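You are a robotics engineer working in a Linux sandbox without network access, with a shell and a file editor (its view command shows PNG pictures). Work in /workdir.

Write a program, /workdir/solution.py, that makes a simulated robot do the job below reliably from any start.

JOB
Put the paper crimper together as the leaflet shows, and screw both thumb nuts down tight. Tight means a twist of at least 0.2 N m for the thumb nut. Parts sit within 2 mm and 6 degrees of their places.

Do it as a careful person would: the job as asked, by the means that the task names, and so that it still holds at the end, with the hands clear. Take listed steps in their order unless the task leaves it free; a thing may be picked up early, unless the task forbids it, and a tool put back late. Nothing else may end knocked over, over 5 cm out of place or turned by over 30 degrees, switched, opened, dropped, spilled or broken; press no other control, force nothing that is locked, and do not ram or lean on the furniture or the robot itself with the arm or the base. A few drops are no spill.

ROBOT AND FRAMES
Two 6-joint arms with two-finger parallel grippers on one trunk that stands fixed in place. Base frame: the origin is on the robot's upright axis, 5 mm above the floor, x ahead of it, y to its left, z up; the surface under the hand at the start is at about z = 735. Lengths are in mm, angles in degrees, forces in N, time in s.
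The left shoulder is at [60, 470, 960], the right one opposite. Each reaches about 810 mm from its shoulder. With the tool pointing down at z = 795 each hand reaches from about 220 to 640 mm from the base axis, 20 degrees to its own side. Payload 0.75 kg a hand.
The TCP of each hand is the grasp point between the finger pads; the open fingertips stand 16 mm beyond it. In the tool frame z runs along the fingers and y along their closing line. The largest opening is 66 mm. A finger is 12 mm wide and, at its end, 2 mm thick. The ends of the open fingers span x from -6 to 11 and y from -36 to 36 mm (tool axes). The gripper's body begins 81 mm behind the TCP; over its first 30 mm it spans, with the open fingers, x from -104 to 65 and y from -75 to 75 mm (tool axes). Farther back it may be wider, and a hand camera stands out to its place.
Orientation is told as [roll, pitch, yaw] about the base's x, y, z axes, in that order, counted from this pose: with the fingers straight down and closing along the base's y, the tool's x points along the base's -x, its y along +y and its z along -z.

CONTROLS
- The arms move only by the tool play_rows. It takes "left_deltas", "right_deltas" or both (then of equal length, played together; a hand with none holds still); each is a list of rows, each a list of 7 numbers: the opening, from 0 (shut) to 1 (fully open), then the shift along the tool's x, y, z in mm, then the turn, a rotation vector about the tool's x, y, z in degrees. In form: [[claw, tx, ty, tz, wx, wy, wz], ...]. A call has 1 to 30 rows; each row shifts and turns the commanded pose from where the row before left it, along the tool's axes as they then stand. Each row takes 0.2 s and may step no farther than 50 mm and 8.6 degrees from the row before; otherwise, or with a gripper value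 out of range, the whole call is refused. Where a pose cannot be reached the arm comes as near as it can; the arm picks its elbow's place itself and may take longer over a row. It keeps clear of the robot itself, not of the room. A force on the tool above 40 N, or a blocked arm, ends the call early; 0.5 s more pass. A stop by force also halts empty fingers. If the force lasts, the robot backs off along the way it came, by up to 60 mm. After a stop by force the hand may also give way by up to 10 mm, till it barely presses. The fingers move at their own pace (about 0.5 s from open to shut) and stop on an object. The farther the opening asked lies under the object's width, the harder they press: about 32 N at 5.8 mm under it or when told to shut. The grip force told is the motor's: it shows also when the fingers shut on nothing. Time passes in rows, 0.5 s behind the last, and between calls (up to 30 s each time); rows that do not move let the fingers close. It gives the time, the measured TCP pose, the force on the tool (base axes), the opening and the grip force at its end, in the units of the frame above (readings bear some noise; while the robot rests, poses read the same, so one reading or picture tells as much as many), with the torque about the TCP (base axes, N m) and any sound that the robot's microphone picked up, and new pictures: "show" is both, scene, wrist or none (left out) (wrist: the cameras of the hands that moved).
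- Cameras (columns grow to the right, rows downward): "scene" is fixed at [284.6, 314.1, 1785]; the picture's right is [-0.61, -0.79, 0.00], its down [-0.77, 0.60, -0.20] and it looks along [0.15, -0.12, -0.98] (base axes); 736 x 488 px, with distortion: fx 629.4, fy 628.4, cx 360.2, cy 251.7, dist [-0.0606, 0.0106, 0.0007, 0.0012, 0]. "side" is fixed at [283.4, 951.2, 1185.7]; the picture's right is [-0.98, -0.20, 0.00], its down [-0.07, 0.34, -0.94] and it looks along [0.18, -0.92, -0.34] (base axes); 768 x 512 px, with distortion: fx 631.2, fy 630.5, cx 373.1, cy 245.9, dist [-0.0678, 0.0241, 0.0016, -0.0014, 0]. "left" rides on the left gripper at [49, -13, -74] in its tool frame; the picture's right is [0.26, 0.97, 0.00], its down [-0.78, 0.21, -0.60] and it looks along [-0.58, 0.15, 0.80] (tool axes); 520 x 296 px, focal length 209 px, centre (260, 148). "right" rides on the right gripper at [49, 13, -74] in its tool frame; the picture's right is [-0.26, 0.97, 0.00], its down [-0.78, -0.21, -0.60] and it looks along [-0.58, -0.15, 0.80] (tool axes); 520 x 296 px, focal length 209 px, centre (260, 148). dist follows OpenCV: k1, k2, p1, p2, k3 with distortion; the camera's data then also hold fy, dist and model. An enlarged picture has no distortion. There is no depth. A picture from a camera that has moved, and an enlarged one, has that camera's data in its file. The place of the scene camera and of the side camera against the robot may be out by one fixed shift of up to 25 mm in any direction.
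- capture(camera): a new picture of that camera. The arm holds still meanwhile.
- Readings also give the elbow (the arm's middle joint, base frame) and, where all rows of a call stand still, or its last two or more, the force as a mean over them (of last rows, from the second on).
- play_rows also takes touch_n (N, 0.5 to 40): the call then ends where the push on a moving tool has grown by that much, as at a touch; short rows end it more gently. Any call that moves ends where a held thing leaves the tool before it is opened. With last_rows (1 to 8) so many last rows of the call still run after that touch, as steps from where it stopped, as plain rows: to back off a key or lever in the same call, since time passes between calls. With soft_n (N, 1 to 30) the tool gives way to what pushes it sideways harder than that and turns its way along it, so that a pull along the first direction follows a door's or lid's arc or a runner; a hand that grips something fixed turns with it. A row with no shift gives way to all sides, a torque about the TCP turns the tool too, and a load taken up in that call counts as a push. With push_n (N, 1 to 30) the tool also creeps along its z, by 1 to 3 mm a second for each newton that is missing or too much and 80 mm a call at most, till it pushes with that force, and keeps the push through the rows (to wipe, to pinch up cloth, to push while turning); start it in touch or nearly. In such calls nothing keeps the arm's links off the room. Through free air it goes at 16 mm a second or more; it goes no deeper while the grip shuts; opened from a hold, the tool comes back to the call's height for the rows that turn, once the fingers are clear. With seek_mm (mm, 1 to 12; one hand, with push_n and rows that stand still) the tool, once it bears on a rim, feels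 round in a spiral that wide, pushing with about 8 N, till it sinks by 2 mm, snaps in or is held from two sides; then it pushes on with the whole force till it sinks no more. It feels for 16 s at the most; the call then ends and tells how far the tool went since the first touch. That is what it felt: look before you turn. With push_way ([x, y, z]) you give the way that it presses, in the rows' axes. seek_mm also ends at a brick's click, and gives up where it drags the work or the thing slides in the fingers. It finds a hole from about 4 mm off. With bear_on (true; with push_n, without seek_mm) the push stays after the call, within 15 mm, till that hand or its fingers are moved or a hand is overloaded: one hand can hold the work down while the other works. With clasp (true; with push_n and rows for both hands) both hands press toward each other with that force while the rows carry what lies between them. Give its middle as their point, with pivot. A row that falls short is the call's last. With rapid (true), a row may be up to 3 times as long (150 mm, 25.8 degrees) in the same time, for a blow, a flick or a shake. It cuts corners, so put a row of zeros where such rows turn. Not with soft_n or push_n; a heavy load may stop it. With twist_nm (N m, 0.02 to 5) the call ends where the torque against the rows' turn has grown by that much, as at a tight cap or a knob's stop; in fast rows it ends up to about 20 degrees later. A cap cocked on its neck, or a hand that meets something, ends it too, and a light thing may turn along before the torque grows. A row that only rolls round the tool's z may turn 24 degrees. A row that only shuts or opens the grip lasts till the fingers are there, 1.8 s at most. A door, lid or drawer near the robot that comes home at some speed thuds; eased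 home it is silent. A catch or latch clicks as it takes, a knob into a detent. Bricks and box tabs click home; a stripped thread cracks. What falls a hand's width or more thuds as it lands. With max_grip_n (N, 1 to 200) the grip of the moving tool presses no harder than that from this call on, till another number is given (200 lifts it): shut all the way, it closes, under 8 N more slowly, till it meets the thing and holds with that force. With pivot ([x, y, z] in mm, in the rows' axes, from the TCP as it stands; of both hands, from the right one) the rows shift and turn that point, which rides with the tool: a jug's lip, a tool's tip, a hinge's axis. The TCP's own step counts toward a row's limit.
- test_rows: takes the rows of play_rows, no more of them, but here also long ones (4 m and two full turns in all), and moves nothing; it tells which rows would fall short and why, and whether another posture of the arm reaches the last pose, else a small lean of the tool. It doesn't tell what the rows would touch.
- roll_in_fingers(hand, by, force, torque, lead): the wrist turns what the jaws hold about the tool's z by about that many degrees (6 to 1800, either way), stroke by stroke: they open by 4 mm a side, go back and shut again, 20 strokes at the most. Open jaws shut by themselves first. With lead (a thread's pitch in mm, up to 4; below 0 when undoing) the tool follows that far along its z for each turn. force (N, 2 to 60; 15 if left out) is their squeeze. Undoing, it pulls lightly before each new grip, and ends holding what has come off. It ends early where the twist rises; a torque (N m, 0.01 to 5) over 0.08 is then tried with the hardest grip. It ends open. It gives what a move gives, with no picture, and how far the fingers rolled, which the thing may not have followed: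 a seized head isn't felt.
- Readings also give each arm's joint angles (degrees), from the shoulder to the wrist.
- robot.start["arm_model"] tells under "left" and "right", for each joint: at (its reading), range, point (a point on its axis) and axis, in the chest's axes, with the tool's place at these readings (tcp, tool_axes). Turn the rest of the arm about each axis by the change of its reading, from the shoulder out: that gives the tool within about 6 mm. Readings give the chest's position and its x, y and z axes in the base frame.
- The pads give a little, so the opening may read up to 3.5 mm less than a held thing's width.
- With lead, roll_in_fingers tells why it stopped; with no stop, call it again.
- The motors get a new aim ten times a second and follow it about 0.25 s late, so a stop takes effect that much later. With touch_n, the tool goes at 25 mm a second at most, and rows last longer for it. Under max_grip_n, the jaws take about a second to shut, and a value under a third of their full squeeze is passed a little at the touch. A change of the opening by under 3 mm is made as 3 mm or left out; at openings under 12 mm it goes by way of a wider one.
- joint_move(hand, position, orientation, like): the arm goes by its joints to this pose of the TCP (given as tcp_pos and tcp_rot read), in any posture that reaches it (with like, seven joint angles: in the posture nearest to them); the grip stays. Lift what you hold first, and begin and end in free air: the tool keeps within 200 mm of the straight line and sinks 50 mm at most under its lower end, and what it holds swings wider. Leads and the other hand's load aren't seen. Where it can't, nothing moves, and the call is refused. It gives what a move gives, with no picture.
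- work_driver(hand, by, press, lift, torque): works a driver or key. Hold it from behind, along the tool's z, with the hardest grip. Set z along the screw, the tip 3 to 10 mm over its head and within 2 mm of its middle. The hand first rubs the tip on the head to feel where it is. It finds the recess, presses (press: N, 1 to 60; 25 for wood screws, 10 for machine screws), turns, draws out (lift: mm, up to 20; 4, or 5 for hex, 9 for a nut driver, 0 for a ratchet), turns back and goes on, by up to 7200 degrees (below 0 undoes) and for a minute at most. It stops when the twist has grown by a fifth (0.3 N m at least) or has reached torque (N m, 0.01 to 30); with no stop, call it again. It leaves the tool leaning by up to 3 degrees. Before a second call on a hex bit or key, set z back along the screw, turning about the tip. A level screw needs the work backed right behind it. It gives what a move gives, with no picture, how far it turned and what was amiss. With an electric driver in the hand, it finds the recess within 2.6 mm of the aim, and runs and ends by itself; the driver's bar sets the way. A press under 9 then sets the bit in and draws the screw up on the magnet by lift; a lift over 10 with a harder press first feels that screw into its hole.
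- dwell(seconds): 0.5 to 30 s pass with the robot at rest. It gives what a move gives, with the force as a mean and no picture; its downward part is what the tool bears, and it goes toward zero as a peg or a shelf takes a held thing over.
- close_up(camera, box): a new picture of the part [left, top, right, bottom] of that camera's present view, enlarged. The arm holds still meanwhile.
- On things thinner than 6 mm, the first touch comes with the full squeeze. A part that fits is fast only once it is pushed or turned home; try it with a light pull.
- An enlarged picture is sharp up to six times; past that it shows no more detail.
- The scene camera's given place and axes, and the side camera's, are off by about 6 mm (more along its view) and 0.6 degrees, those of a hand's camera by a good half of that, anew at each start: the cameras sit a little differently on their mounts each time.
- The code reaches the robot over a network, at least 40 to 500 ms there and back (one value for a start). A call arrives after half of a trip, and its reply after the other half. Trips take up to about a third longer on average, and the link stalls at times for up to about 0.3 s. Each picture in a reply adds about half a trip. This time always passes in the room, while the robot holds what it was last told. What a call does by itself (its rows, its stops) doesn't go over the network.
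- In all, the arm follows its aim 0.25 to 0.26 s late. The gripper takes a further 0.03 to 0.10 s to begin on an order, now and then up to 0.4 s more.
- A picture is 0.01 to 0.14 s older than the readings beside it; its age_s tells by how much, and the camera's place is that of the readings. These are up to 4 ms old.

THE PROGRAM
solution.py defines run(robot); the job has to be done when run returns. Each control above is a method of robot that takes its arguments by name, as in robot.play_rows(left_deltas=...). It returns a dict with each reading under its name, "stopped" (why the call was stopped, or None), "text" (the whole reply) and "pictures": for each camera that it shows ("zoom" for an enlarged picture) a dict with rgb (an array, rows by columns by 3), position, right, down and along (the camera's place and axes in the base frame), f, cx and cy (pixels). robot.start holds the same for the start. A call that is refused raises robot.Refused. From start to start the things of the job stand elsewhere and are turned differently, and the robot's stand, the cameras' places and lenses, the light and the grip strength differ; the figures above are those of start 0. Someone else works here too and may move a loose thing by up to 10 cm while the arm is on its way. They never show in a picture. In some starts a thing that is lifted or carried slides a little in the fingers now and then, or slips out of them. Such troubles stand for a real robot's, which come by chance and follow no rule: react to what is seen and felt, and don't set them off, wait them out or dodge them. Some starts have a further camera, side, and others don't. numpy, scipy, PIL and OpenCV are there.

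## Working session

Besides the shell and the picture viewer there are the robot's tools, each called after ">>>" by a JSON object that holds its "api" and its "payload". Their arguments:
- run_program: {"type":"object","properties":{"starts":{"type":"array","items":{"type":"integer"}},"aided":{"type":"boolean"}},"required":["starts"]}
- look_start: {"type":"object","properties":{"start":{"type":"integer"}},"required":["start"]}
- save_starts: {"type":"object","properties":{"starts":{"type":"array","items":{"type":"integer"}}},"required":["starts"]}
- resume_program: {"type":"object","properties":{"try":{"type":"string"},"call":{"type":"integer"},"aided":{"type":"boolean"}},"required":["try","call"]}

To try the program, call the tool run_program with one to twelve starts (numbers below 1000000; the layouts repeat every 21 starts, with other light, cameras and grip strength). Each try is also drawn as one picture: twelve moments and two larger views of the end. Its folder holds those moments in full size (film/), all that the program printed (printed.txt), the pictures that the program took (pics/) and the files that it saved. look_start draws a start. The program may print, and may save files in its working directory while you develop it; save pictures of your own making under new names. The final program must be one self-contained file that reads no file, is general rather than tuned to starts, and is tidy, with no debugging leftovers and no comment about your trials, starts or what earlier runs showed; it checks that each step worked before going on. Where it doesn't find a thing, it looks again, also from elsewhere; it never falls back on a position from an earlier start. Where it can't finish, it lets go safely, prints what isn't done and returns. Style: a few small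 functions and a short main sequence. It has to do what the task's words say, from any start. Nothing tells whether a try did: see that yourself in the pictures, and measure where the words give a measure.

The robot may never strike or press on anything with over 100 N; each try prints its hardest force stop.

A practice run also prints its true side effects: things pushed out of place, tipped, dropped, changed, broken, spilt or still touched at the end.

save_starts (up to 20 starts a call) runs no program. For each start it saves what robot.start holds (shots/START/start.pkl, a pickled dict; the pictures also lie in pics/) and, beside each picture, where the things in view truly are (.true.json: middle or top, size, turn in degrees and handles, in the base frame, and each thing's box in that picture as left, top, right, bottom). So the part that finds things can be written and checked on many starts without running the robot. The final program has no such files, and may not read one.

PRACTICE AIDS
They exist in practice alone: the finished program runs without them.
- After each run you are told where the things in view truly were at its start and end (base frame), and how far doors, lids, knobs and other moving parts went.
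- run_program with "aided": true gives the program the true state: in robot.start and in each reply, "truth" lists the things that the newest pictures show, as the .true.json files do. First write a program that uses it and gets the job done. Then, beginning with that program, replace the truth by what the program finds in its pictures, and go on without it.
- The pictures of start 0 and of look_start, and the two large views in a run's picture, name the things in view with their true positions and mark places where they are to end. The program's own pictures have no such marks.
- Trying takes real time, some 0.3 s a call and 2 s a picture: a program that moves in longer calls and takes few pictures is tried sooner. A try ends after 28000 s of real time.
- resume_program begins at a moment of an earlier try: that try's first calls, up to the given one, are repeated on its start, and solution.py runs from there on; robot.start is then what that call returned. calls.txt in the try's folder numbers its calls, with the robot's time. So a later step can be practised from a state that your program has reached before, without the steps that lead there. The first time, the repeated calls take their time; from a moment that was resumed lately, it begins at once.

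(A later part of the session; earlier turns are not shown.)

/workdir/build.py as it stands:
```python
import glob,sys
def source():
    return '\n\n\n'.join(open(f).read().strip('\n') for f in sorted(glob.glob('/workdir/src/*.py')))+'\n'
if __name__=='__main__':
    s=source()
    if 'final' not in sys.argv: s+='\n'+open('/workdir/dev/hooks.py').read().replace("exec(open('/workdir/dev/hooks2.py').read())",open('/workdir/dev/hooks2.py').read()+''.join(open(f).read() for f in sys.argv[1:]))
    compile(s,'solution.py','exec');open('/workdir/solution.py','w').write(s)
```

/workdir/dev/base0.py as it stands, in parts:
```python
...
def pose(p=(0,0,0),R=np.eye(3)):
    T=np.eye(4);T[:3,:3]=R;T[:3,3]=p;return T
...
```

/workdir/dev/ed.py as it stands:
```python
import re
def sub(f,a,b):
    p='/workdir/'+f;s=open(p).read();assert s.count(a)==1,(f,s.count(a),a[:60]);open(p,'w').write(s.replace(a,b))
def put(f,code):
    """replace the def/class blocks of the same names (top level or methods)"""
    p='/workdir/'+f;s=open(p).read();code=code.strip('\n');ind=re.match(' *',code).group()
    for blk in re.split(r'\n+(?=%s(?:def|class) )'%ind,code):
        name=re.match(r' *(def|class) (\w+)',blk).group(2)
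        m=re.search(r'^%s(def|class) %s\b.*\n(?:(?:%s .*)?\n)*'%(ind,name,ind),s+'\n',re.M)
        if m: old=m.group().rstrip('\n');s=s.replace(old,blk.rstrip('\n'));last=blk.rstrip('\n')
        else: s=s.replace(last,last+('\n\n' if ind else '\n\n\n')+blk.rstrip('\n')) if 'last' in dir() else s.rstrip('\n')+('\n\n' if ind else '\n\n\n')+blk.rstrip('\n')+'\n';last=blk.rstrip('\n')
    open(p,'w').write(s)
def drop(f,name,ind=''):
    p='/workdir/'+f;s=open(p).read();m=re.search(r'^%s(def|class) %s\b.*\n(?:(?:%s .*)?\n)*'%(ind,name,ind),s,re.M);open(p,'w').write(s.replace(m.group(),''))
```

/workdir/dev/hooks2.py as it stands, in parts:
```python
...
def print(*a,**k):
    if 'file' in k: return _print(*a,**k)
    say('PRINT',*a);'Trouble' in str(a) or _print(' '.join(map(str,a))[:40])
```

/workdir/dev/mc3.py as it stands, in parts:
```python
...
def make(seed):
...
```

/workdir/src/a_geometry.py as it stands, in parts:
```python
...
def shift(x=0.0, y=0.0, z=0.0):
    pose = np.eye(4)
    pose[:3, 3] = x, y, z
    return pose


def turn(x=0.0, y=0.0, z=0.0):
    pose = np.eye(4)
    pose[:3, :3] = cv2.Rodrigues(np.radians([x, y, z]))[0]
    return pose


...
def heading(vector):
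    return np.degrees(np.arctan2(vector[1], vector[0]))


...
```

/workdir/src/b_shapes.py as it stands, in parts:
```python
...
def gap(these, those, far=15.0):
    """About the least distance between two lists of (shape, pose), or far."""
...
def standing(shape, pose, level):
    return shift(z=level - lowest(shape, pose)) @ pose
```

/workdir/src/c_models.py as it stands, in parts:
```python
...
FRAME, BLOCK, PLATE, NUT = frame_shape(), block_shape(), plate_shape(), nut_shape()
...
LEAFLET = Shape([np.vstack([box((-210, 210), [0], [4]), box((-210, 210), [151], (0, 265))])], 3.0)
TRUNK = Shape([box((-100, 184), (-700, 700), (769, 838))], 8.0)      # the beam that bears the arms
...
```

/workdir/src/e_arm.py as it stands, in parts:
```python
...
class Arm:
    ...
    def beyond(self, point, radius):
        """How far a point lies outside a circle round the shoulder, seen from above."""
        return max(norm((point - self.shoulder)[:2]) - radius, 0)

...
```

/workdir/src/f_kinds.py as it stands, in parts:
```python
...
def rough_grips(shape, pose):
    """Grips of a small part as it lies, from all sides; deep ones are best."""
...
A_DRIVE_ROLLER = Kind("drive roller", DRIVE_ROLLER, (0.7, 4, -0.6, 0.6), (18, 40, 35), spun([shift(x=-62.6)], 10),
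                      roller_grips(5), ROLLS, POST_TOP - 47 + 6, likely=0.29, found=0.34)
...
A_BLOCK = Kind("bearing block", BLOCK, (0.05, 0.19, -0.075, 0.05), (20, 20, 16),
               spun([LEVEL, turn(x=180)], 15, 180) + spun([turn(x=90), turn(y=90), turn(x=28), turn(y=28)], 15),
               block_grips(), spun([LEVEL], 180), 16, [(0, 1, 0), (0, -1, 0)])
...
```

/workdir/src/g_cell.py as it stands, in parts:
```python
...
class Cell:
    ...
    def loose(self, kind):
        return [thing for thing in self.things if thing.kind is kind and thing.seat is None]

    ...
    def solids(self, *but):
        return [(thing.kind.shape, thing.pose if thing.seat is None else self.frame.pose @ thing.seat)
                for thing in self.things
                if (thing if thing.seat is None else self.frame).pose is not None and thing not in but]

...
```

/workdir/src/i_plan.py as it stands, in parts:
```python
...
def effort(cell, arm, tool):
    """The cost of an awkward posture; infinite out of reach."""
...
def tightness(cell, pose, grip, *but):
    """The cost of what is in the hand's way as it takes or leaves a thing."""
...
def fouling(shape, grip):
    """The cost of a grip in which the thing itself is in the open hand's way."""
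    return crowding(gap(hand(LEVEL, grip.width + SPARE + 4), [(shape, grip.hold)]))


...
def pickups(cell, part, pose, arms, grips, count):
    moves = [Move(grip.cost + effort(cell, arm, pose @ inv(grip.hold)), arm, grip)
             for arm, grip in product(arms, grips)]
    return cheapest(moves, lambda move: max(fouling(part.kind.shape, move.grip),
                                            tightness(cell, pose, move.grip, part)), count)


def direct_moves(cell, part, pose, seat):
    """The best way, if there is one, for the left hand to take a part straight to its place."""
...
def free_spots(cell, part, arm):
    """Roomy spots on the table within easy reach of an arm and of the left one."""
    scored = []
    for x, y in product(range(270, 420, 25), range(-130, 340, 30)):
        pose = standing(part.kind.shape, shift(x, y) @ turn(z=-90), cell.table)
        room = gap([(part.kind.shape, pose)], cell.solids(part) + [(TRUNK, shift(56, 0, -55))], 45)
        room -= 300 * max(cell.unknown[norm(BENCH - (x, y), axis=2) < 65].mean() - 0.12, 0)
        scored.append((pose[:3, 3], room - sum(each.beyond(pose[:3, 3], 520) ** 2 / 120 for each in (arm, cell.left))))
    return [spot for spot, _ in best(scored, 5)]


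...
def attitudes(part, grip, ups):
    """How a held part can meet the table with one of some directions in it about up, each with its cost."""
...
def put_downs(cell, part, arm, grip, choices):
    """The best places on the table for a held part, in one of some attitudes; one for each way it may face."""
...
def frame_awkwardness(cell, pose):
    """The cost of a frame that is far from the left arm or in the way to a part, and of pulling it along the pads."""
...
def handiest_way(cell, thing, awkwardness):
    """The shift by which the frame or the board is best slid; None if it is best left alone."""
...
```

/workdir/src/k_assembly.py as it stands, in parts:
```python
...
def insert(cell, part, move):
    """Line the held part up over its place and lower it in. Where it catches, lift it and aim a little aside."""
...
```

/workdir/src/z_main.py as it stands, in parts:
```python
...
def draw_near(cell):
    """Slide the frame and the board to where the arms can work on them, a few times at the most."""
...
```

```bash
cd /workdir/dev && timeout 570 python mc3.py 'range(21,60)' > /tmp/mc3a.txt 2>&1; grep -c ^ok /tmp/mc3a.txt; grep -v ^ok /tmp/mc3a.txt | cut -c1-260
```

```text
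36
BAD 36 15 B[ 517. -121.] -82 F[498. 166.] -110 no hand can take the drive roller [566. -43.] f[ 0 45]l12 |r! |r! |r!  14s
BAD 43 1 B[558.  47.] -92 F[620. 348.] -78 VIEWS[np.int64(85), np.int64(31), 0, np.int64(8)]  f[-60 104]l12 |rL13 |rL2 |bL10 L0 |bR19 L0 |pL3 |nL1 |nR5 L0  8s
BAD 55 13 B[615.  21.] -96 F[577. 332.] -92 VIEWS[np.int64(95), np.int64(25), 0, np.int64(4)]  f[-31 116]l12 p[-39  22]l34 |rL19 L2 |rL4 |bL0 |bL1 |pL5 |nL7 L0 |nR5 L0  122s
```

```bash
cd /workdir/dev && cat > t36.py <<'E'
from mc3 import *
c,info=make(int(sys.argv[1]));print(info)
for t in c.things: print(t.kind.name,t.pose[:3,3].round(),round(heading(t.pose[:,0])))
draw_near(c);print(c.log)
p=c.loose(A_DRIVE_ROLLER)[0];k=p.kind;up=[t[2,:3] for t in k.twins]
for a in c.arms:
    ms=[(g,effort(c,a,p.pose@inv(g.hold))) for g in k.grips]
    ok=[(g,e) for g,e in ms if e<np.inf]
    print(a.name,len(ok),sum(tightness(c,p.pose,g,p)<np.inf and fouling(k.shape,g)<np.inf for g,e in ok))
ch={}
for g in k.grips:
    if w:=attitudes(p,g,up): ch[replace(g,cost=g.cost+min(x for _,x in w))]=w
for pk in pickups(c,p,p.pose,c.arms,ch,4):
    pd=put_downs(c,p,pk.arm,pk.grip,ch[pk.grip]);print(pk.arm.name,round(pk.cost,1),len(pd),[(m.target[:2,3].round().tolist(),round(heading(m.target[:,0])),len(direct_moves(c,p,m.target,shift(z=47)))) for m in pd])
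for g in [g for g in k.grips if g.final][::2]:
    print([round(effort(c,c.left,c.frame.pose@shift(z=47)@t@inv(g.hold)),1) for t in k.twins[::4]])
E
timeout 500 python t36.py 36
```

```text
B[ 517. -121.] -82 F[498. 166.] -110
leaflet [656.  89. 739.] -87
frame [498. 166. 739.] -110
parts board [ 517. -121.  740.] -82
drive roller [566. -43. 771.] -82
upper roller [502. -52. 771.] -82
top plate [436. -66. 763.] -82
thumb nut [ 632. -217.  755.] -49
thumb nut [ 557. -234.  755.] 91
bearing block [352.  -2. 747.] -116
bearing block [272.  -2. 747.] 59
f[ 0 45]l12 
left 100 0
right 383 43
right 5.7 0 []
right 5.7 0 []
right 6.3 0 []
right 6.3 0 []
[inf, np.float64(0.4), np.float64(1.3), inf, inf, inf, inf]
[inf, np.float64(1.3), np.float64(0.6), np.float64(4.4), inf, inf, inf]
[inf, inf, np.float64(0.4), np.float64(1.3), inf, inf, inf]
[inf, inf, np.float64(1.3), np.float64(0.6), np.float64(4.4), inf, inf]
[inf, inf, inf, np.float64(0.4), np.float64(1.3), inf, inf]
[inf, inf, inf, np.float64(1.3), np.float64(0.6), np.float64(4.4), inf]
[inf, inf, inf, inf, np.float64(0.4), np.float64(1.3), inf]
[inf, inf, inf, inf, np.float64(1.3), np.float64(0.6), np.float64(4.4)]
[inf, inf, inf, inf, inf, np.float64(0.4), np.float64(1.3)]
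```

```bash
cd /workdir/dev && cat > t36.py <<'E'
from mc3 import *
c,info=make(int(sys.argv[1]));print(info)
draw_near(c)
p=c.loose(A_DRIVE_ROLLER)[0];k=p.kind;up=[t[2,:3] for t in k.twins]
for s in free_spots(c,p,c.right):
    pose = standing(k.shape, shift(*s[:2]) @ turn(z=-90), c.table)
    print(s.round(),gap([(k.shape, pose)], c.solids(p),45))
for y in range(-130,340,30):
    row=[]
    for x in range(270,420,25):
        pose = standing(k.shape, shift(x,y) @ turn(z=-90), c.table)
        room = gap([(k.shape, pose)], c.solids(p) + [(TRUNK, shift(56, 0, -55))], 45)
        row.append(f'{room:4.0f}/{sum(each.beyond(pose[:3, 3], 520) ** 2 / 120 for each in c.arms):4.0f}')
    print(y,*row)
E
timeout 500 python t36.py 36
```

```text
B[ 517. -121.] -82 F[498. 166.] -110
[320. -10. 760.] 4.017388159949183
[320.  20. 760.] 4.017388159949183
[295. -10. 760.] -5.186546669381833
[295.  20. 760.] -5.186546669381833
[270. -10. 760.] -9.900335593141861
-130    9/ 112   34/ 129   45/ 150   42/ 173   19/ 201    0/ 233
-100    9/  64   30/  78   34/  95   34/ 115   14/ 138   -2/ 166
-70    4/  29   12/  40   14/  53    6/  68    8/  88   -4/ 111
-40   -5/   8    2/  14    6/  23   -3/  34   -2/  50   -8/  73
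-10  -10/   0   -5/   2    4/   6  -10/  16   -9/  32   -9/  56
20  -10/   1   -5/   5    4/  10  -10/  20   -9/  36   -7/  59
50   -8/  14   -4/  21   -2/  31   -8/  44   -8/  61   -7/  84
80   -3/  39    1/  51    5/  65   -3/  83    0/ 103    9/ 128
110    9/  78   27/  93   22/ 111   22/ 133   27/ 158   22/ 187
140    9/ 131   34/ 149   45/ 171   44/ 196   38/ 225   14/ 258
170    9/ 197   34/ 218   45/ 243   45/ 272   38/ 305   14/ 341
200    9/ 277   34/ 301   45/ 329   45/ 361   34/ 397   14/ 437
230    9/ 370   34/ 398   45/ 429   45/ 463   32/ 503    8/ 546
260    9/ 479   34/ 508   45/ 542   45/ 579   37/ 622   16/ 669
290    9/ 601   34/ 633   45/ 669   45/ 709   45/ 754   25/ 804
320    9/ 737   34/ 771   45/ 810   45/ 853   45/ 900   34/ 953
```

```bash
cd /workdir && python - <<'E'
import sys;sys.path.insert(0,'dev')
from ed import *
sub('src/i_plan.py',"        room -= 300 * max(","        room -= 100 * (room < 10) + 300 * max(")
E
cd dev && timeout 570 python mc3.py '[36]+list(range(60,100))' > /tmp/mc3b.txt 2>&1; grep -c ^ok /tmp/mc3b.txt; grep ' 36 15' /tmp/mc3b.txt; grep -v ^ok /tmp/mc3b.txt | sed 's/np.int64//g' | cut -c1-260
```

```text
38
ok 36 15 B[ 517. -121.] -82 F[498. 166.] -110  f[ 0 45]l12 |rR6 L2 |rR2 L2 |bL1 |bL0 |pL9 |nR0 L1 |nR5 L0  11s
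BAD 61 19 B[546.  -8.] -90 F[526. 290.] -104 no hand can take the bearing block [669. 123.] |rL15 L1 |rL5 |b! |b! |b!  9s
BAD 76 13 B[611.  56.] -88 F[532. 358.] -84 VIEWS[(119), (27), 0, (3)]  f[-60 104]l12 p[-30   0]l34 |rL10 L1 |rL3 |bL0 |bL1 |pL4 |nL3 L0 |nR7 L0  14s
```

```bash
cd /workdir/dev && cat > t61.py <<'E'
from mc3 import *
c,info=make(int(sys.argv[1]));print(info)
for t in c.things: print(t.kind.name,t.pose[:3,3].round(),round(heading(t.pose[:,0])),t.pose[2,:3].round(1))
print(frame_awkwardness(c,c.frame.pose),handiest_way(c,c.frame,frame_awkwardness))
for p in c.loose(A_BLOCK):
  k=p.kind
  for a in c.arms:
    for nm,G in(('std',k.grips),('rough',rough_grips(k.shape,p.pose))):
        ms=[(g,effort(c,a,p.pose@inv(g.hold))) for g in G]
        ok=[(g,e) for g,e in ms if e<np.inf]
        print(p.pose[:2,3].round(),a.name,nm,len(ok),sum(tightness(c,p.pose,g,p)<np.inf and fouling(k.shape,g)<np.inf for g,e in ok),sum(tightness(c,p.pose,g,p,c.leaflet)<np.inf and fouling(k.shape,g)<np.inf for g,e in ok))
print(gap([(BLOCK,c.loose(A_BLOCK)[0].pose)],[(LEAFLET,c.leaflet.pose)]),gap([(BLOCK,c.loose(A_BLOCK)[1].pose)],[(LEAFLET,c.leaflet.pose)]))
E
timeout 500 python t61.py 61; cat plantest.py | head -40
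```

```text
B[546.  -8.] -90 F[526. 290.] -104
leaflet [717. 297. 743.] -93 [0. 0. 1.]
frame [526. 290. 743.] -104 [0. 0. 1.]
parts board [546.  -8. 742.] -90 [0. 0. 1.]
drive roller [607.  61. 775.] -90 [0. 0. 1.]
upper roller [542.  62. 775.] -90 [0. 0. 1.]
top plate [474.  58. 767.] -90 [0. 0. 1.]
thumb nut [503. -44. 759.] 157 [0. 0. 1.]
thumb nut [304.  36. 751.] 163 [0. 0. 1.]
bearing block [669. 123. 752.] 115 [-0.   0.4  0.9]
bearing block [325.  86. 751.] -169 [0. 0. 1.]
7.105427357601002e-15 None
[669. 123.] left std 0 0 0
[669. 123.] left rough 61 0 0
[669. 123.] right std 0 0 0
[669. 123.] right rough 0 0 0
[325.  86.] left std 112 112 112
[325.  86.] left rough 1165 915 915
[325.  86.] right std 81 68 68
[325.  86.] right rough 430 284 284
15.0 15.0
from offline import *
STEPS=[(A_DRIVE_ROLLER,shift(z=47)),(AN_UPPER_ROLLER,shift(z=77)),(A_BLOCK,shift(40,0,90)),(A_BLOCK,shift(-40,0,90)),(A_PLATE,shift(z=102)),(A_NUT,shift(40,19,114)),(A_NUT,shift(-40,-19,114))]
def world(n):
    c=Cell(Fake(n));T=truth(n);fr=[t for t in T if t['name'].endswith('frame')][0];c.table=fr['foot_top_z'][0]
    f=f'/workdir/v/seen{n}.pkl'
    if not os.path.exists(f): search(c,c.scene);pickle.dump([x.pose for x in c.things],open(f,'wb'))
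    seen=pickle.load(open(f,'rb'));c.leaflet.pose=seen[0]
    for x in c.things[1:]: x.pose=None
    by=[t for t in T if t['name'].endswith('board')][0]['yaw']
    for x in c.things[1:]:
        t=[t for t in T if t['name'].endswith(x.kind.name)][0];T.remove(t);P=shift(*t['centre'])@turn(z=by if 'roller' in t['name'] else t['yaw'])
        if t['tilt'] and 'roller' not in t['name']:
            q=min([p for p,y in zip(seen,c.things) if p is not None and y.kind is x.kind],key=lambda p:norm(p[:3,3]-P[:3,3]));P=placed(q,P[:3,3])
        x.pose=P@inv(shift(*np.mean(x.kind.shape.bounds,axis=0)))
    return c
if __name__=='__main__':
  for n in map(int,sys.argv[1:]):
    c=world(n);t0=time.time();o=''
    for th,aw in((c.frame,frame_awkwardness),(c.board,board_awkwardness)):
        D=handiest_way(c,th,aw)
        if D is None: o+='- ';continue
        o+=f'{D[:2,3].round().astype(int)}'+''.join(f'{m.arm.name[0]}{m.cost:.0f}' for m in slides(c,th,D))+' ';th.slid_from=(th.pose,)
        for x in [x for x in c.things if gap([(th.kind.shape,th.pose)],[(x.kind.shape,x.pose)])<=3]: x.pose=D@x.pose
    for kind,seat in STEPS:
        part=c.loose(kind)[0];o+='| '+kind.name.split()[-1][0]+' '
        for _ in range(5):
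            try: m=plan(c,part,seat)
            except Trouble: o+='NONE ';break
            a=angle(-(part.pose@inv(m.grip.hold))[:3,2],UP);b=angle(-(m.target@inv(m.grip.hold))[:3,2],UP);o+=f'{m.arm.name[0].upper()}{a:.0f}>{b:.0f}({m.cost:.0f}) '
            if m.final: break
            part.pose=c.landed(part,m.target)
        part.seat=seat
    if c.board.slid_from:
        back=(c.board.slid_from[0]-c.board.pose)[:2,3];o+='back '+''.join(f'{m.arm.name[0]}{m.cost:.0f}w{m.grip.width}' for m in slides(c,c.board,shift(*back-15*unit(back))))
    print(n,f'{time.time()-t0:.0f}s',o,flush=True)
```

```bash
cd /workdir/dev && cat > t61.py <<'E'
from mc3 import *
c,info=make(int(sys.argv[1]));print(info)
c.things[3].seat=shift(z=47);c.things[4].seat=shift(z=77)
p=c.loose(A_BLOCK)[0];k=p.kind;a=c.left
ok=[g for g in rough_grips(k.shape,p.pose) if effort(c,a,p.pose@inv(g.hold))<np.inf]
print(len(ok),sum(fouling(k.shape,g)<np.inf for g in ok))
for t in [None]+c.things:
    print(t and t.kind.name,sum(tightness(c,p.pose,g,p,t)<np.inf for g in ok))
print(sum(tightness(c,p.pose,g,*c.things)<np.inf for g in ok))
E
timeout 500 python t61.py 61
```

```text
B[546.  -8.] -90 F[526. 290.] -104
61 61
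None 0
leaflet 0
frame 0
parts board 35
drive roller 0
upper roller 0
top plate 0
thumb nut 0
thumb nut 0
bearing block 0
bearing block 0
46
```

```bash
cd /workdir && python build.py && cat dev/rep.py | head -40
```

```text
import re,glob,sys
for D in sorted(glob.glob('/workdir/runs/'+sys.argv[1]),key=lambda d:int(d.split('start')[1])):
    o='';last='';n=0
    for l in open(D+'/log.txt'):
        m=re.match(r'\[(\d+)\] (PICK|INSERT|SET_DOWN|DRAG \w+|STROKE|STEP \w+|RECOVER)',l)
        if m: last=m.group(2)
        if ' STROKE ' in l: n+=1
        if ' PICK ' in l: what=l.split(':')[0].split()[-1]
        if 'Trouble:' in l or 'CRASH' in l or 'Not done' in l:
            t=re.sub(r'PRINT |Trouble: |the |stopped in row \d+ \(\w+ hand\): |; .*|\n| where it was expected','',l)[:70];o+=f' | {last}{t}'
    print(D.split('start')[1],f'strokes {n}',o)
```

>>> {"api": "run_program", "payload": {"starts": [20,41,373,1045,374,393,377,375,376,378]}}

```text
start 20: the program ran to its end; ended at 2241 s after 1099 calls; force stops 0; side effects: none; picture: runs/057_start20/film.png
truly, at the start (base frame, mm): crimper frame middle [606.0, 113.0, 798.0], turned -59.0 degrees; drive roller middle [681.0, -113.0, 771.0], turned 95.0 degrees; upper roller middle [615.0, -111.0, 771.0], turned -84.0 degrees; bearing block middle [519.0, -254.0, 749.0], turned -85.0 degrees; bearing block middle [318.0, -147.0, 747.0], turned -91.0 degrees; top plate middle [549.0, -125.0, 763.0], turned -82.0 degrees; thumb nut middle [434.0, -139.0, 747.0], turned 179.0 degrees; thumb nut middle [592.0, -366.0, 747.0], turned -19.0 degrees; crimper parts board middle [630.0, -180.0, 759.0], turned -82.0 degrees
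truly, at the end (base frame, mm): crimper frame middle [492.0, 221.0, 798.0], turned -61.0 degrees; drive roller middle [498.0, 212.0, 786.0], turned -151.0 degrees; upper roller middle [492.0, 221.0, 815.0], turned -151.0 degrees; bearing block middle [474.0, 256.0, 829.0], turned 119.0 degrees; bearing block middle [511.0, 186.0, 829.0], turned 119.0 degrees; top plate middle [492.0, 222.0, 841.0], turned -61.0 degrees; thumb nut middle [528.0, 195.0, 853.0], turned -154.0 degrees; thumb nut middle [457.0, 247.0, 853.0], turned 47.0 degrees
A thumb nut is down, with 0.45 N m at th
A thumb nut is down, with 0.39 N m at th
The crimper is assembled and both thumb

start 41: the program ran to its end; ended at 1972 s after 1223 calls; force stops 1, the hardest at 40 N; side effects: none; picture: runs/057_start41/film.png
truly, at the start (base frame, mm): crimper frame middle [606.0, 113.0, 807.0], turned -59.0 degrees; drive roller middle [681.0, -113.0, 780.0], turned 95.0 degrees; upper roller middle [615.0, -111.0, 780.0], turned -84.0 degrees; bearing block middle [519.0, -254.0, 757.0], turned -85.0 degrees; bearing block middle [318.0, -147.0, 756.0], turned -91.0 degrees; top plate middle [549.0, -125.0, 772.0], turned -82.0 degrees; thumb nut middle [434.0, -139.0, 756.0], turned 179.0 degrees; thumb nut middle [592.0, -366.0, 756.0], turned -19.0 degrees
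truly, at the end (base frame, mm): crimper frame middle [489.0, 218.0, 807.0], turned -63.0 degrees; drive roller middle [493.0, 209.0, 795.0], turned -153.0 degrees; upper roller middle [489.0, 218.0, 824.0], turned -153.0 degrees; bearing block middle [471.0, 253.0, 837.0], turned 117.0 degrees; bearing block middle [507.0, 183.0, 837.0], turned 117.0 degrees; top plate middle [488.0, 218.0, 850.0], turned -63.0 degrees; thumb nut middle [524.0, 191.0, 862.0], turned -156.0 degrees; thumb nut middle [454.0, 245.0, 862.0], turned 64.0 degrees
A thumb nut is down, with 0.37 N m at th
A thumb nut is down, with 0.39 N m at th
The crimper is assembled and both thumb

start 373: the program ran to its end; ended at 2000 s after 1042 calls; force stops 0; side effects: none; picture: runs/057_start373/film.png
truly, at the start (base frame, mm): crimper frame middle [526.0, 16.0, 808.0], turned -86.0 degrees; drive roller middle [614.0, -170.0, 781.0], turned 84.0 degrees; upper roller middle [550.0, -158.0, 781.0], turned -92.0 degrees; bearing block middle [634.0, -407.0, 757.0], turned 136.0 degrees; bearing block middle [299.0, -244.0, 757.0], turned 150.0 degrees; top plate middle [482.0, -160.0, 773.0], turned -92.0 degrees; thumb nut middle [279.0, -55.0, 757.0], turned 28.0 degrees; thumb nut middle [449.0, -367.0, 760.0], turned 8.0 degrees; crimper parts board middle [552.0, -228.0, 768.0], turned -92.0 degrees
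truly, at the end (base frame, mm): crimper frame middle [443.0, 163.0, 808.0], turned -88.0 degrees; drive roller middle [443.0, 153.0, 796.0], turned -178.0 degrees; upper roller middle [443.0, 164.0, 825.0], turned -178.0 degrees; bearing block middle [442.0, 204.0, 838.0], turned -88.0 degrees; bearing block middle [445.0, 124.0, 838.0], turned -88.0 degrees; top plate middle [443.0, 164.0, 851.0], turned -88.0 degrees; thumb nut middle [464.0, 124.0, 863.0], turned 18.0 degrees; thumb nut middle [423.0, 203.0, 863.0], turned 173.0 degrees; crimper parts board middle [549.0, -213.0, 768.0], turned -92.0 degrees
A thumb nut is down, with 0.39 N m at th
A thumb nut is down, with 0.39 N m at th
The crimper is assembled and both thumb

start 1045: the program ran to its end; ended at 1944 s after 1076 calls; force stops 0; side effects: none; picture: runs/057_start1045/film.png
truly, at the start (base frame, mm): crimper frame middle [526.0, 16.0, 806.0], turned -86.0 degrees; drive roller middle [614.0, -170.0, 779.0], turned 84.0 degrees; upper roller middle [550.0, -158.0, 779.0], turned -92.0 degrees; bearing block middle [634.0, -407.0, 756.0], turned 136.0 degrees; bearing block middle [299.0, -244.0, 756.0], turned 150.0 degrees; top plate middle [482.0, -160.0, 771.0], turned -92.0 degrees; thumb nut middle [279.0, -55.0, 755.0], turned 28.0 degrees; thumb nut middle [449.0, -367.0, 759.0], turned 8.0 degrees; crimper parts board middle [552.0, -228.0, 767.0], turned -92.0 degrees
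truly, at the end (base frame, mm): crimper frame middle [442.0, 162.0, 806.0], turned -88.0 degrees; drive roller middle [442.0, 152.0, 794.0], turned -178.0 degrees; upper roller middle [443.0, 163.0, 824.0], turned -178.0 degrees; bearing block middle [441.0, 202.0, 837.0], turned -88.0 degrees; bearing block middle [444.0, 123.0, 837.0], turned -88.0 degrees; top plate middle [442.0, 163.0, 849.0], turned -87.0 degrees; thumb nut middle [463.0, 123.0, 861.0], turned 87.0 degrees; thumb nut middle [422.0, 202.0, 861.0], turned 177.0 degrees; crimper parts board middle [547.0, -211.0, 767.0], turned -91.0 degrees
A thumb nut is down, with 0.36 N m at th
A thumb nut is down, with 0.39 N m at th
The crimper is assembled and both thumb

start 374: the program ran to its end; ended at 1724 s after 982 calls; force stops 0; side effects: none; picture: runs/057_start374/film.png
truly, at the start (base frame, mm): crimper frame middle [520.0, 250.0, 803.0], turned -79.0 degrees; drive roller middle [622.0, 32.0, 776.0], turned 83.0 degrees; upper roller middle [558.0, 47.0, 776.0], turned -97.0 degrees; bearing block middle [649.0, -178.0, 753.0], turned 70.0 degrees; bearing block middle [381.0, 47.0, 752.0], turned -100.0 degrees; top plate middle [490.0, 47.0, 768.0], turned -94.0 degrees; thumb nut middle [535.0, -248.0, 752.0], turned 58.0 degrees; thumb nut middle [477.0, -245.0, 752.0], turned -51.0 degrees; crimper parts board middle [558.0, -23.0, 763.0], turned -94.0 degrees
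truly, at the end (base frame, mm): crimper frame middle [520.0, 250.0, 803.0], turned -79.0 degrees; drive roller middle [522.0, 240.0, 791.0], turned -169.0 degrees; upper roller middle [520.0, 250.0, 820.0], turned -169.0 degrees; bearing block middle [513.0, 289.0, 833.0], turned -79.0 degrees; bearing block middle [527.0, 211.0, 833.0], turned -79.0 degrees; top plate middle [520.0, 249.0, 846.0], turned -79.0 degrees; thumb nut middle [546.0, 214.0, 858.0], turned 127.0 degrees; thumb nut middle [494.0, 285.0, 858.0], turned 20.0 degrees
A thumb nut is down, with 0.29 N m at th
A thumb nut is down, with 0.32 N m at th
The crimper is assembled and both thumb

start 393: the program ran to its end; ended at 1971 s after 1071 calls; force stops 0; side effects: none; picture: runs/057_start393/film.png
truly, at the start (base frame, mm): crimper frame middle [532.0, 183.0, 802.0], turned -108.0 degrees; drive roller middle [608.0, -34.0, 775.0], turned 104.0 degrees; upper roller middle [542.0, -35.0, 775.0], turned -101.0 degrees; bearing block middle [391.0, 11.0, 751.0], turned -114.0 degrees; bearing block middle [311.0, 9.0, 751.0], turned 61.0 degrees; top plate middle [476.0, -51.0, 767.0], turned -80.0 degrees; thumb nut middle [677.0, -196.0, 759.0], turned -47.0 degrees; thumb nut middle [602.0, -215.0, 759.0], turned 93.0 degrees; crimper parts board middle [559.0, -103.0, 762.0], turned -80.0 degrees
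truly, at the end (base frame, mm): crimper frame middle [530.0, 253.0, 802.0], turned -108.0 degrees; drive roller middle [526.0, 244.0, 790.0], turned 162.0 degrees; upper roller middle [530.0, 253.0, 819.0], turned 162.0 degrees; bearing block middle [517.0, 215.0, 832.0], turned -108.0 degrees; bearing block middle [542.0, 291.0, 832.0], turned 72.0 degrees; top plate middle [529.0, 254.0, 845.0], turned -108.0 degrees; thumb nut middle [535.0, 209.0, 857.0], turned 26.0 degrees; thumb nut middle [524.0, 297.0, 857.0], turned 178.0 degrees
A thumb nut is down, with 0.32 N m at th
A thumb nut is down, with 0.35 N m at th
The crimper is assembled and both thumb

start 377: the program ran to its end; ended at 1875 s after 1107 calls; force stops 0; side effects: none; picture: runs/057_start377/film.png
truly, at the start (base frame, mm): crimper frame middle [606.0, 113.0, 807.0], turned -59.0 degrees; drive roller middle [681.0, -113.0, 780.0], turned 95.0 degrees; upper roller middle [615.0, -111.0, 780.0], turned -84.0 degrees; bearing block middle [519.0, -254.0, 757.0], turned -85.0 degrees; bearing block middle [318.0, -147.0, 756.0], turned -91.0 degrees; top plate middle [549.0, -125.0, 772.0], turned -82.0 degrees; thumb nut middle [434.0, -139.0, 756.0], turned 179.0 degrees; thumb nut middle [592.0, -366.0, 756.0], turned -19.0 degrees
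truly, at the end (base frame, mm): crimper frame middle [491.0, 221.0, 807.0], turned -61.0 degrees; drive roller middle [496.0, 212.0, 795.0], turned -151.0 degrees; upper roller middle [491.0, 222.0, 824.0], turned -151.0 degrees; bearing block middle [471.0, 257.0, 837.0], turned 119.0 degrees; bearing block middle [510.0, 186.0, 837.0], turned 119.0 degrees; top plate middle [491.0, 222.0, 850.0], turned -61.0 degrees; thumb nut middle [527.0, 195.0, 862.0], turned -83.0 degrees; thumb nut middle [455.0, 247.0, 862.0], turned 66.0 degrees
A thumb nut is down, with 0.36 N m at th
A thumb nut is down, with 0.38 N m at th
The crimper is assembled and both thumb

start 375: the program ran to its end; ended at 1611 s after 996 calls; force stops 0; side effects: none; picture: runs/057_start375/film.png
truly, at the start (base frame, mm): crimper frame middle [546.0, 234.0, 806.0], turned -77.0 degrees; drive roller middle [600.0, 42.0, 779.0], turned 98.0 degrees; upper roller middle [535.0, 40.0, 779.0], turned -73.0 degrees; bearing block middle [445.0, -292.0, 756.0], turned 81.0 degrees; bearing block middle [515.0, -136.0, 764.0], turned -119.0 degrees; top plate middle [469.0, 22.0, 771.0], turned -79.0 degrees; thumb nut middle [401.0, -144.0, 755.0], turned -67.0 degrees; thumb nut middle [614.0, -227.0, 755.0], turned -160.0 degrees; crimper parts board middle [553.0, -28.0, 767.0], turned -79.0 degrees
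truly, at the end (base frame, mm): crimper frame middle [514.0, 271.0, 806.0], turned -80.0 degrees; drive roller middle [516.0, 261.0, 794.0], turned -170.0 degrees; upper roller middle [514.0, 271.0, 824.0], turned -170.0 degrees; bearing block middle [508.0, 310.0, 837.0], turned -80.0 degrees; bearing block middle [521.0, 232.0, 837.0], turned 100.0 degrees; top plate middle [514.0, 271.0, 849.0], turned -80.0 degrees; thumb nut middle [540.0, 235.0, 861.0], turned -53.0 degrees; thumb nut middle [489.0, 307.0, 861.0], turned -57.0 degrees
A thumb nut is down, with 0.32 N m at th
A thumb nut is down, with 0.37 N m at th
The crimper is assembled and both thumb

start 376: the program ran to its end; ended at 1543 s after 837 calls; force stops 0; side effects: none; picture: runs/057_start376/film.png
truly, at the start (base frame, mm): crimper frame middle [489.0, 323.0, 807.0], turned -101.0 degrees; drive roller middle [584.0, 88.0, 780.0], turned 88.0 degrees; upper roller middle [519.0, 96.0, 780.0], turned -84.0 degrees; bearing block middle [642.0, 164.0, 757.0], turned 120.0 degrees; bearing block middle [301.0, 107.0, 756.0], turned -166.0 degrees; top plate middle [451.0, 88.0, 772.0], turned -87.0 degrees; thumb nut middle [486.0, -12.0, 764.0], turned 160.0 degrees; thumb nut middle [283.0, 56.0, 756.0], turned 166.0 degrees; crimper parts board middle [527.0, 26.0, 767.0], turned -87.0 degrees; crimper leaflet middle [773.0, 316.0, 881.0], turned -89.0 degrees
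truly, at the end (base frame, mm): crimper frame middle [489.0, 323.0, 807.0], turned -101.0 degrees; drive roller middle [487.0, 313.0, 795.0], turned 169.0 degrees; upper roller middle [489.0, 324.0, 824.0], turned 169.0 degrees; bearing block middle [481.0, 284.0, 837.0], turned 79.0 degrees; bearing block middle [497.0, 363.0, 837.0], turned -101.0 degrees; top plate middle [489.0, 324.0, 850.0], turned -101.0 degrees; thumb nut middle [500.0, 280.0, 862.0], turned 161.0 degrees; thumb nut middle [478.0, 366.0, 862.0], turned -157.0 degrees
A thumb nut is down, with 0.38 N m at th
A thumb nut is down, with 0.39 N m at th
The crimper is assembled and both thumb

start 378: the program ran to its end; ended at 1576 s after 961 calls; force stops 0; side effects: none; picture: runs/057_start378/film.png
truly, at the start (base frame, mm): crimper frame middle [562.0, 288.0, 797.0], turned -94.0 degrees; drive roller middle [565.0, 66.0, 770.0], turned 87.0 degrees; upper roller middle [500.0, 76.0, 770.0], turned -84.0 degrees; bearing block middle [497.0, -111.0, 754.0], turned -7.0 degrees; bearing block middle [472.0, -69.0, 754.0], turned -72.0 degrees; top plate middle [432.0, 70.0, 762.0], turned -90.0 degrees; thumb nut middle [315.0, 104.0, 746.0], turned -107.0 degrees; thumb nut middle [344.0, -187.0, 746.0], turned -148.0 degrees; crimper parts board middle [506.0, 6.0, 757.0], turned -90.0 degrees
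truly, at the end (base frame, mm): crimper frame middle [551.0, 311.0, 797.0], turned -93.0 degrees; drive roller middle [551.0, 301.0, 785.0], turned 177.0 degrees; upper roller middle [551.0, 311.0, 814.0], turned 177.0 degrees; bearing block middle [553.0, 350.0, 827.0], turned 87.0 degrees; bearing block middle [549.0, 271.0, 827.0], turned 87.0 degrees; top plate middle [551.0, 311.0, 840.0], turned -93.0 degrees; thumb nut middle [568.0, 270.0, 852.0], turned -81.0 degrees; thumb nut middle [534.0, 352.0, 852.0], turned -95.0 degrees
A thumb nut is down, with 0.38 N m at th
A thumb nut is down, with 0.33 N m at th
The crimper is assembled and both thumb
```

```bash
cd /workdir; cp -r src bak/src_057; python dev/rep.py '057*'; grep -n -i "stopped" runs/057_start41/log.txt | cut -c1-250 | head
```

```text
20 strokes 18  | DRAG parts[1065] right arm stopped: held thing left tool
41 strokes 18  | DRAG frame[147] left arm stopped: force on tool passed its limit at 40 N (readin | STEP fit_part[396] bearing block is not | DRAG parts[1104] right arm stopped: held thing left tool | DRAG parts[1129] right arm stopped: held thing left tool | DRAG parts[1155] right arm stopped: held thing left tool | DRAG parts[1182] right arm stopped: held thing left tool
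373 strokes 18 
374 strokes 18 
375 strokes 18 
376 strokes 18 
377 strokes 18 
378 strokes 18 
393 strokes 18  | PICK[729] right arm stopped: held thing left tool | DRAG parts[1031] right arm stopped: held thing left tool | DRAG parts[1054] right arm stopped: held thing left tool
1045 strokes 18  | PICK[427] bearing block is not
30:[147] play_rows STOP stopped in row 6 (left hand): the force on the tool passed its limit at 40 N (the readings are from after the stop); the commanded pose is now the measured one | left joints allow a turn about the tool's z of: [90.0, -250.0] /
31:[147] PRINT Trouble: the left arm stopped: stopped in row 6 (left hand): the force on the tool passed its limit at 40 N (the readings are from after the stop); the commanded pose is now the measured one
269:[1104] play_rows STOP stopped in row 22 (right hand): the held thing left the tool; the commanded pose is now the measured one | right joints allow a turn about the tool's z of: [250.0, -90.0] / stops so far: 1, the hardest at 40 N / stopped in r
270:[1104] PRINT Trouble: the right arm stopped: stopped in row 22 (right hand): the held thing left the tool; the commanded pose is now the measured one
278:[1129] play_rows STOP stopped in row 14 (right hand): the held thing left the tool; the commanded pose is now the measured one | right joints allow a turn about the tool's z of: [250.0, -100.0] / stops so far: 1, the hardest at 40 N / stopped in 
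279:[1129] PRINT Trouble: the right arm stopped: stopped in row 14 (right hand): the held thing left the tool; the commanded pose is now the measured one
287:[1155] play_rows STOP stopped in row 6 (right hand): the held thing left the tool; the commanded pose is now the measured one | right joints allow a turn about the tool's z of: [250.0, -90.0] / stops so far: 1, the hardest at 40 N / stopped in ro
288:[1155] PRINT Trouble: the right arm stopped: stopped in row 6 (right hand): the held thing left the tool; the commanded pose is now the measured one
296:[1182] play_rows STOP stopped in row 8 (right hand): the held thing left the tool; the commanded pose is now the measured one | right joints allow a turn about the tool's z of: [250.0, -90.0] / stops so far: 1, the hardest at 40 N / stopped in ro
297:[1182] PRINT Trouble: the right arm stopped: stopped in row 8 (right hand): the held thing left the tool; the commanded pose is now the measured one
```

View /workdir/runs/057_start41/film.png

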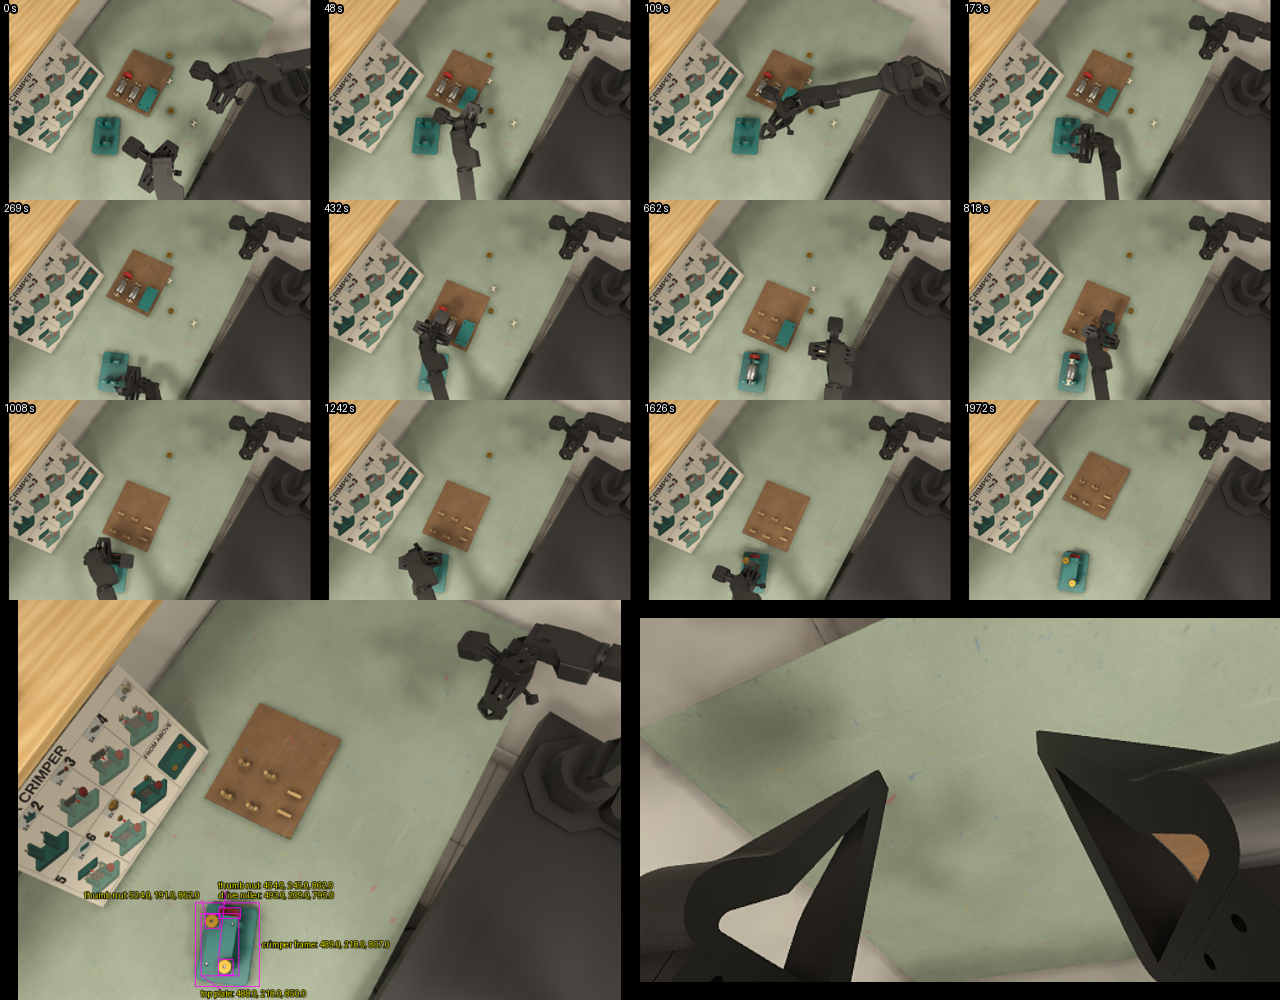

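```bash
cd /workdir && sed -n '22,36p;262,312p' runs/057_start41/log.txt | cut -c1-210; grep -h "DRAG" runs/057_start{20,393,377,373,1045,374}/log.txt | cut -c1-200; cat src/c_models.py | grep -n -i -A8 "cradle" | head -50
```

```text
[132]    thumb nut: [ 433.4 -135.7  754.7] yaw 0.1 tilt 0.0
[132]    bearing block: [ 518.5 -249.8  755.9] yaw -85.1 tilt 25.5
[132]    bearing block: [ 317.4 -143.8  754.7] yaw 88.7 tilt 0.0
[132] STEP fit_part drive roller t 133.8
[135]   examine frame d98 0.75 moved [-1.1 -1.5  1.3 -0.1  0.   0.3] 
[135] DRAG frame [-116.7  116.7] t 166.0
[138]   take_hold frame d99 0.85 moved [ 0.3 -0.7 -1.1 -0.3  0.   0. ] 
[143]   take_hold frame d100 0.86 moved [ 0.   0.1  0.1  0.   0.  -0.1] 
[147] play_rows STOP stopped in row 6 (left hand): the force on the tool passed its limit at 40 N (the readings are from after the stop); the commanded pose is now the measured one | left joints allow a turn ab
[147] PRINT Trouble: the left arm stopped: stopped in row 6 (left hand): the force on the tool passed its limit at 40 N (the readings are from after the stop); the commanded pose is now the measured one
[147] RECOVER  t 189.2
[186] search scene 22.3s
[186]    leaflet: [773.3 106.2 746.7] yaw -86.2 tilt 0.0
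[186]    frame: [592.2 125.4 746. ] yaw -60.3 tilt 0.0
[186]    parts board: [ 628.6 -176.   746.7] yaw -82.3 tilt 0.0
[1074]   grip_nut nut d410 0.85 moved [ 0.1 -0.2 -0.1  0.1 -0.  -0.1] in frame [-39.9 -18.7 114.9] yaw 169.9 tilt 0.5
[1086] STROKE 3 20 22 25 9 5 23 31 38 47 grip 32.8
[1090]   screw_down nut d411 0.87 moved [ 0.2  0.1  0.3 -0.  -0.3 -0.1] in frame [-40.1 -18.7 115.2] yaw 169.8 tilt 0.4
[1090] PRINT A thumb nut is down, with 0.39 N m at the wrist.
[1090] STEP tidy_up  t 1750.9
[1094]   examine board d413 0.84 moved [-0.2 -0.6  0.8  0.  -0.1  0.3] 
[1094] DRAG parts board [  71.7 -126.9] t 1757.5
[1104] play_rows STOP stopped in row 22 (right hand): the held thing left the tool; the commanded pose is now the measured one | right joints allow a turn about the tool's z of: [250.0, -90.0] / stops so far: 1
[1104] PRINT Trouble: the right arm stopped: stopped in row 22 (right hand): the held thing left the tool; the commanded pose is now the measured one
[1104] RECOVER  t 1782.3
[1116] search scene 3.0s
[1116]    leaflet: [773.3 106.2 746.7] yaw -86.2 tilt 0.0
[1116]    frame: [487.6 222.1 746. ] yaw -62.2 tilt 0.0
[1116]    parts board: [ 599.3 -109.1  746.7] yaw -80.0 tilt 0.0
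[1119]   examine board d421 0.90 moved [ 0.8  1.3 -0.5 -0.1 -0.3  0.2] 
[1119] DRAG parts board [ 24.6 -53.6] t 1800.1
[1129] play_rows STOP stopped in row 14 (right hand): the held thing left the tool; the commanded pose is now the measured one | right joints allow a turn about the tool's z of: [250.0, -100.0] / stops so far: 
[1129] PRINT Trouble: the right arm stopped: stopped in row 14 (right hand): the held thing left the tool; the commanded pose is now the measured one
[1129] RECOVER  t 1822.9
[1141] search scene 3.1s
[1141]    leaflet: [773.3 106.2 746.7] yaw -86.2 tilt 0.0
[1141]    frame: [487.5 222.2 746. ] yaw -62.2 tilt 0.0
[1141]    parts board: [ 628.5 -137.5  746.7] yaw -81.7 tilt 0.0
[1144]   examine board d429 0.91 moved [ 0.5  1.4 -0.3 -0.1 -0.2  0.2] 
[1144] DRAG parts board [  1.  -23.9] t 1841.1
[1155] play_rows STOP stopped in row 6 (right hand): the held thing left the tool; the commanded pose is now the measured one | right joints allow a turn about the tool's z of: [250.0, -90.0] / stops so far: 1,
[1155] PRINT Trouble: the right arm stopped: stopped in row 6 (right hand): the held thing left the tool; the commanded pose is now the measured one
[1155] RECOVER  t 1864.6
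[1167] search scene 3.1s
[1167]    leaflet: [773.3 106.2 746.7] yaw -86.2 tilt 0.0
[1167]    frame: [487.2 221.8 746. ] yaw -62.7 tilt 0.0
[1167]    parts board: [ 640.7 -130.   746.7] yaw -82.9 tilt 0.0
[1170]   examine board d437 0.91 moved [ 0.5  1.4 -0.8 -0.1 -0.2  0.3] 
[1170] DRAG parts board [ -7.3 -31.7] t 1882.9
[1182] play_rows STOP stopped in row 8 (right hand): the held thing left the tool; the commanded pose is now the measured one | right joints allow a turn about the tool's z of: [250.0, -90.0] / stops so far: 1,
[1182] PRINT Trouble: the right arm stopped: stopped in row 8 (right hand): the held thing left the tool; the commanded pose is now the measured one
[1182] RECOVER  t 1909.2
[1194] search scene 3.1s
[1194]    leaflet: [773.3 106.2 746.7] yaw -86.2 tilt 0.0
[1194]    frame: [487.4 222.  746. ] yaw -62.8 tilt 0.0
[1194]    parts board: [ 641.3 -137.1  746.7] yaw -84.1 tilt 0.0
[1197]   examine board d445 0.91 moved [ 0.4  2.2 -0.3 -0.1 -0.2  0.5] 
[1197] DRAG parts board [ -7.  -24.8] t 1927.5
[1214] RECOVER  t 1963.5
[1223] search scene 3.0s
[1223]    leaflet: [773.3 106.2 746.7] yaw -86.2 tilt 0.0
[1223]    frame: [487.6 222.1 746. ] yaw -62.2 tilt 0.0
[1223]    parts board: [ 634.8 -156.6  746.7] yaw -82.3 tilt 0.0
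[1223] PRINT The crimper is assembled and both thumb nuts are tight.
[1223] cpu 264.7
[130] DRAG frame [-116.7  116.7] t 214.3
[184] DRAG parts board [-82.5 142.9] t 335.8
[1056] DRAG parts board [  69.1 -124.5] t 2144.4
[1078] DRAG parts board [  55.1 -132.6] t 2191.0
[130] DRAG frame [ 0. 90.] t 193.4
[181] DRAG parts board [-19.4  72.4] t 297.0
[1021] DRAG parts board [ 16.1 -52.8] t 1879.8
[1045] DRAG parts board [ -2.1 -26.7] t 1926.0
[132] DRAG frame [-116.7  116.7] t 165.9
[186] DRAG parts board [-103.9   60. ] t 262.3
[1062] DRAG parts board [ 88.8 -48.5] t 1802.8
[128] DRAG frame [-90.  155.9] t 205.7
[182] DRAG parts board [-52.5  90.9] t 298.1
[1025] DRAG parts board [ 43.4 -75.8] t 1961.1
[129] DRAG frame [-90.  155.9] t 187.2
[180] DRAG parts board [-52.5  90.9] t 266.7
[1058] DRAG parts board [ 43.  -75.1] t 1906.2
[113] DRAG parts board [-26.  15.] t 153.8
49:def board_shape(cradle_top):
50-    bodies = [box((-135, 135), (-110, 110), (0, 8))]
51-    bodies += [box((x - 3, x + 3), (-90, -54), (4, 20)) for x in (-90, -40)]
52-    bodies += [lathe([(3, 4), (3, 16)], x, -72) for x in (55, 105)]
53-    for x, y in product((-110, -30), (59, -6)):
54-        bodies += [box((x - 4, x + 4), (y + low, y + high), (4, top))
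55:                   for low, high, top in ((-15, -9, cradle_top), (-9, 9, 27), (9, 15, cradle_top))]
56-    return Shape(bodies, 1.0, top=8.1)
57-
58-
59-def finger_shape(side):
60-    waist = box((-16.8, 15.6), (4.2, 22.1), [-25])
61-    wedge = np.vstack([box((-1.8, 8.1), (0, 2.07), [16]), waist])
62-    knuckle = np.vstack([waist, box((-25, 25), (6, 28), [-40]), box((-25, 29), (7, 28), [-50]),
63-                         box((-20, 22), (9, 28), [-65])])
--
70:BOARD, BOARD_AS_SUPPORT = board_shape(cradle_top=39), board_shape(cradle_top=27)
71-LEAFLET = Shape([np.vstack([box((-210, 210), [0], [4]), box((-210, 210), [151], (0, 265))])], 3.0)
72-TRUNK = Shape([box((-100, 184), (-700, 700), (769, 838))], 8.0)      # the beam that bears the arms
73-FINGERS = {side: finger_shape(side) for side in (-1, 1)}
74-HAND_BODY = Shape([box((-32, 32), (-77, 77), (-115, -62)), box((-36, 36), (-46, 46), (-235, -115)),
75-                   box((-112, -32), (-30, 30), (-140, -75)), box((32, 70), (-30, 30), (-100, -64))], 1.5)
76-
77-
78-def fingers(tool, opening):
```

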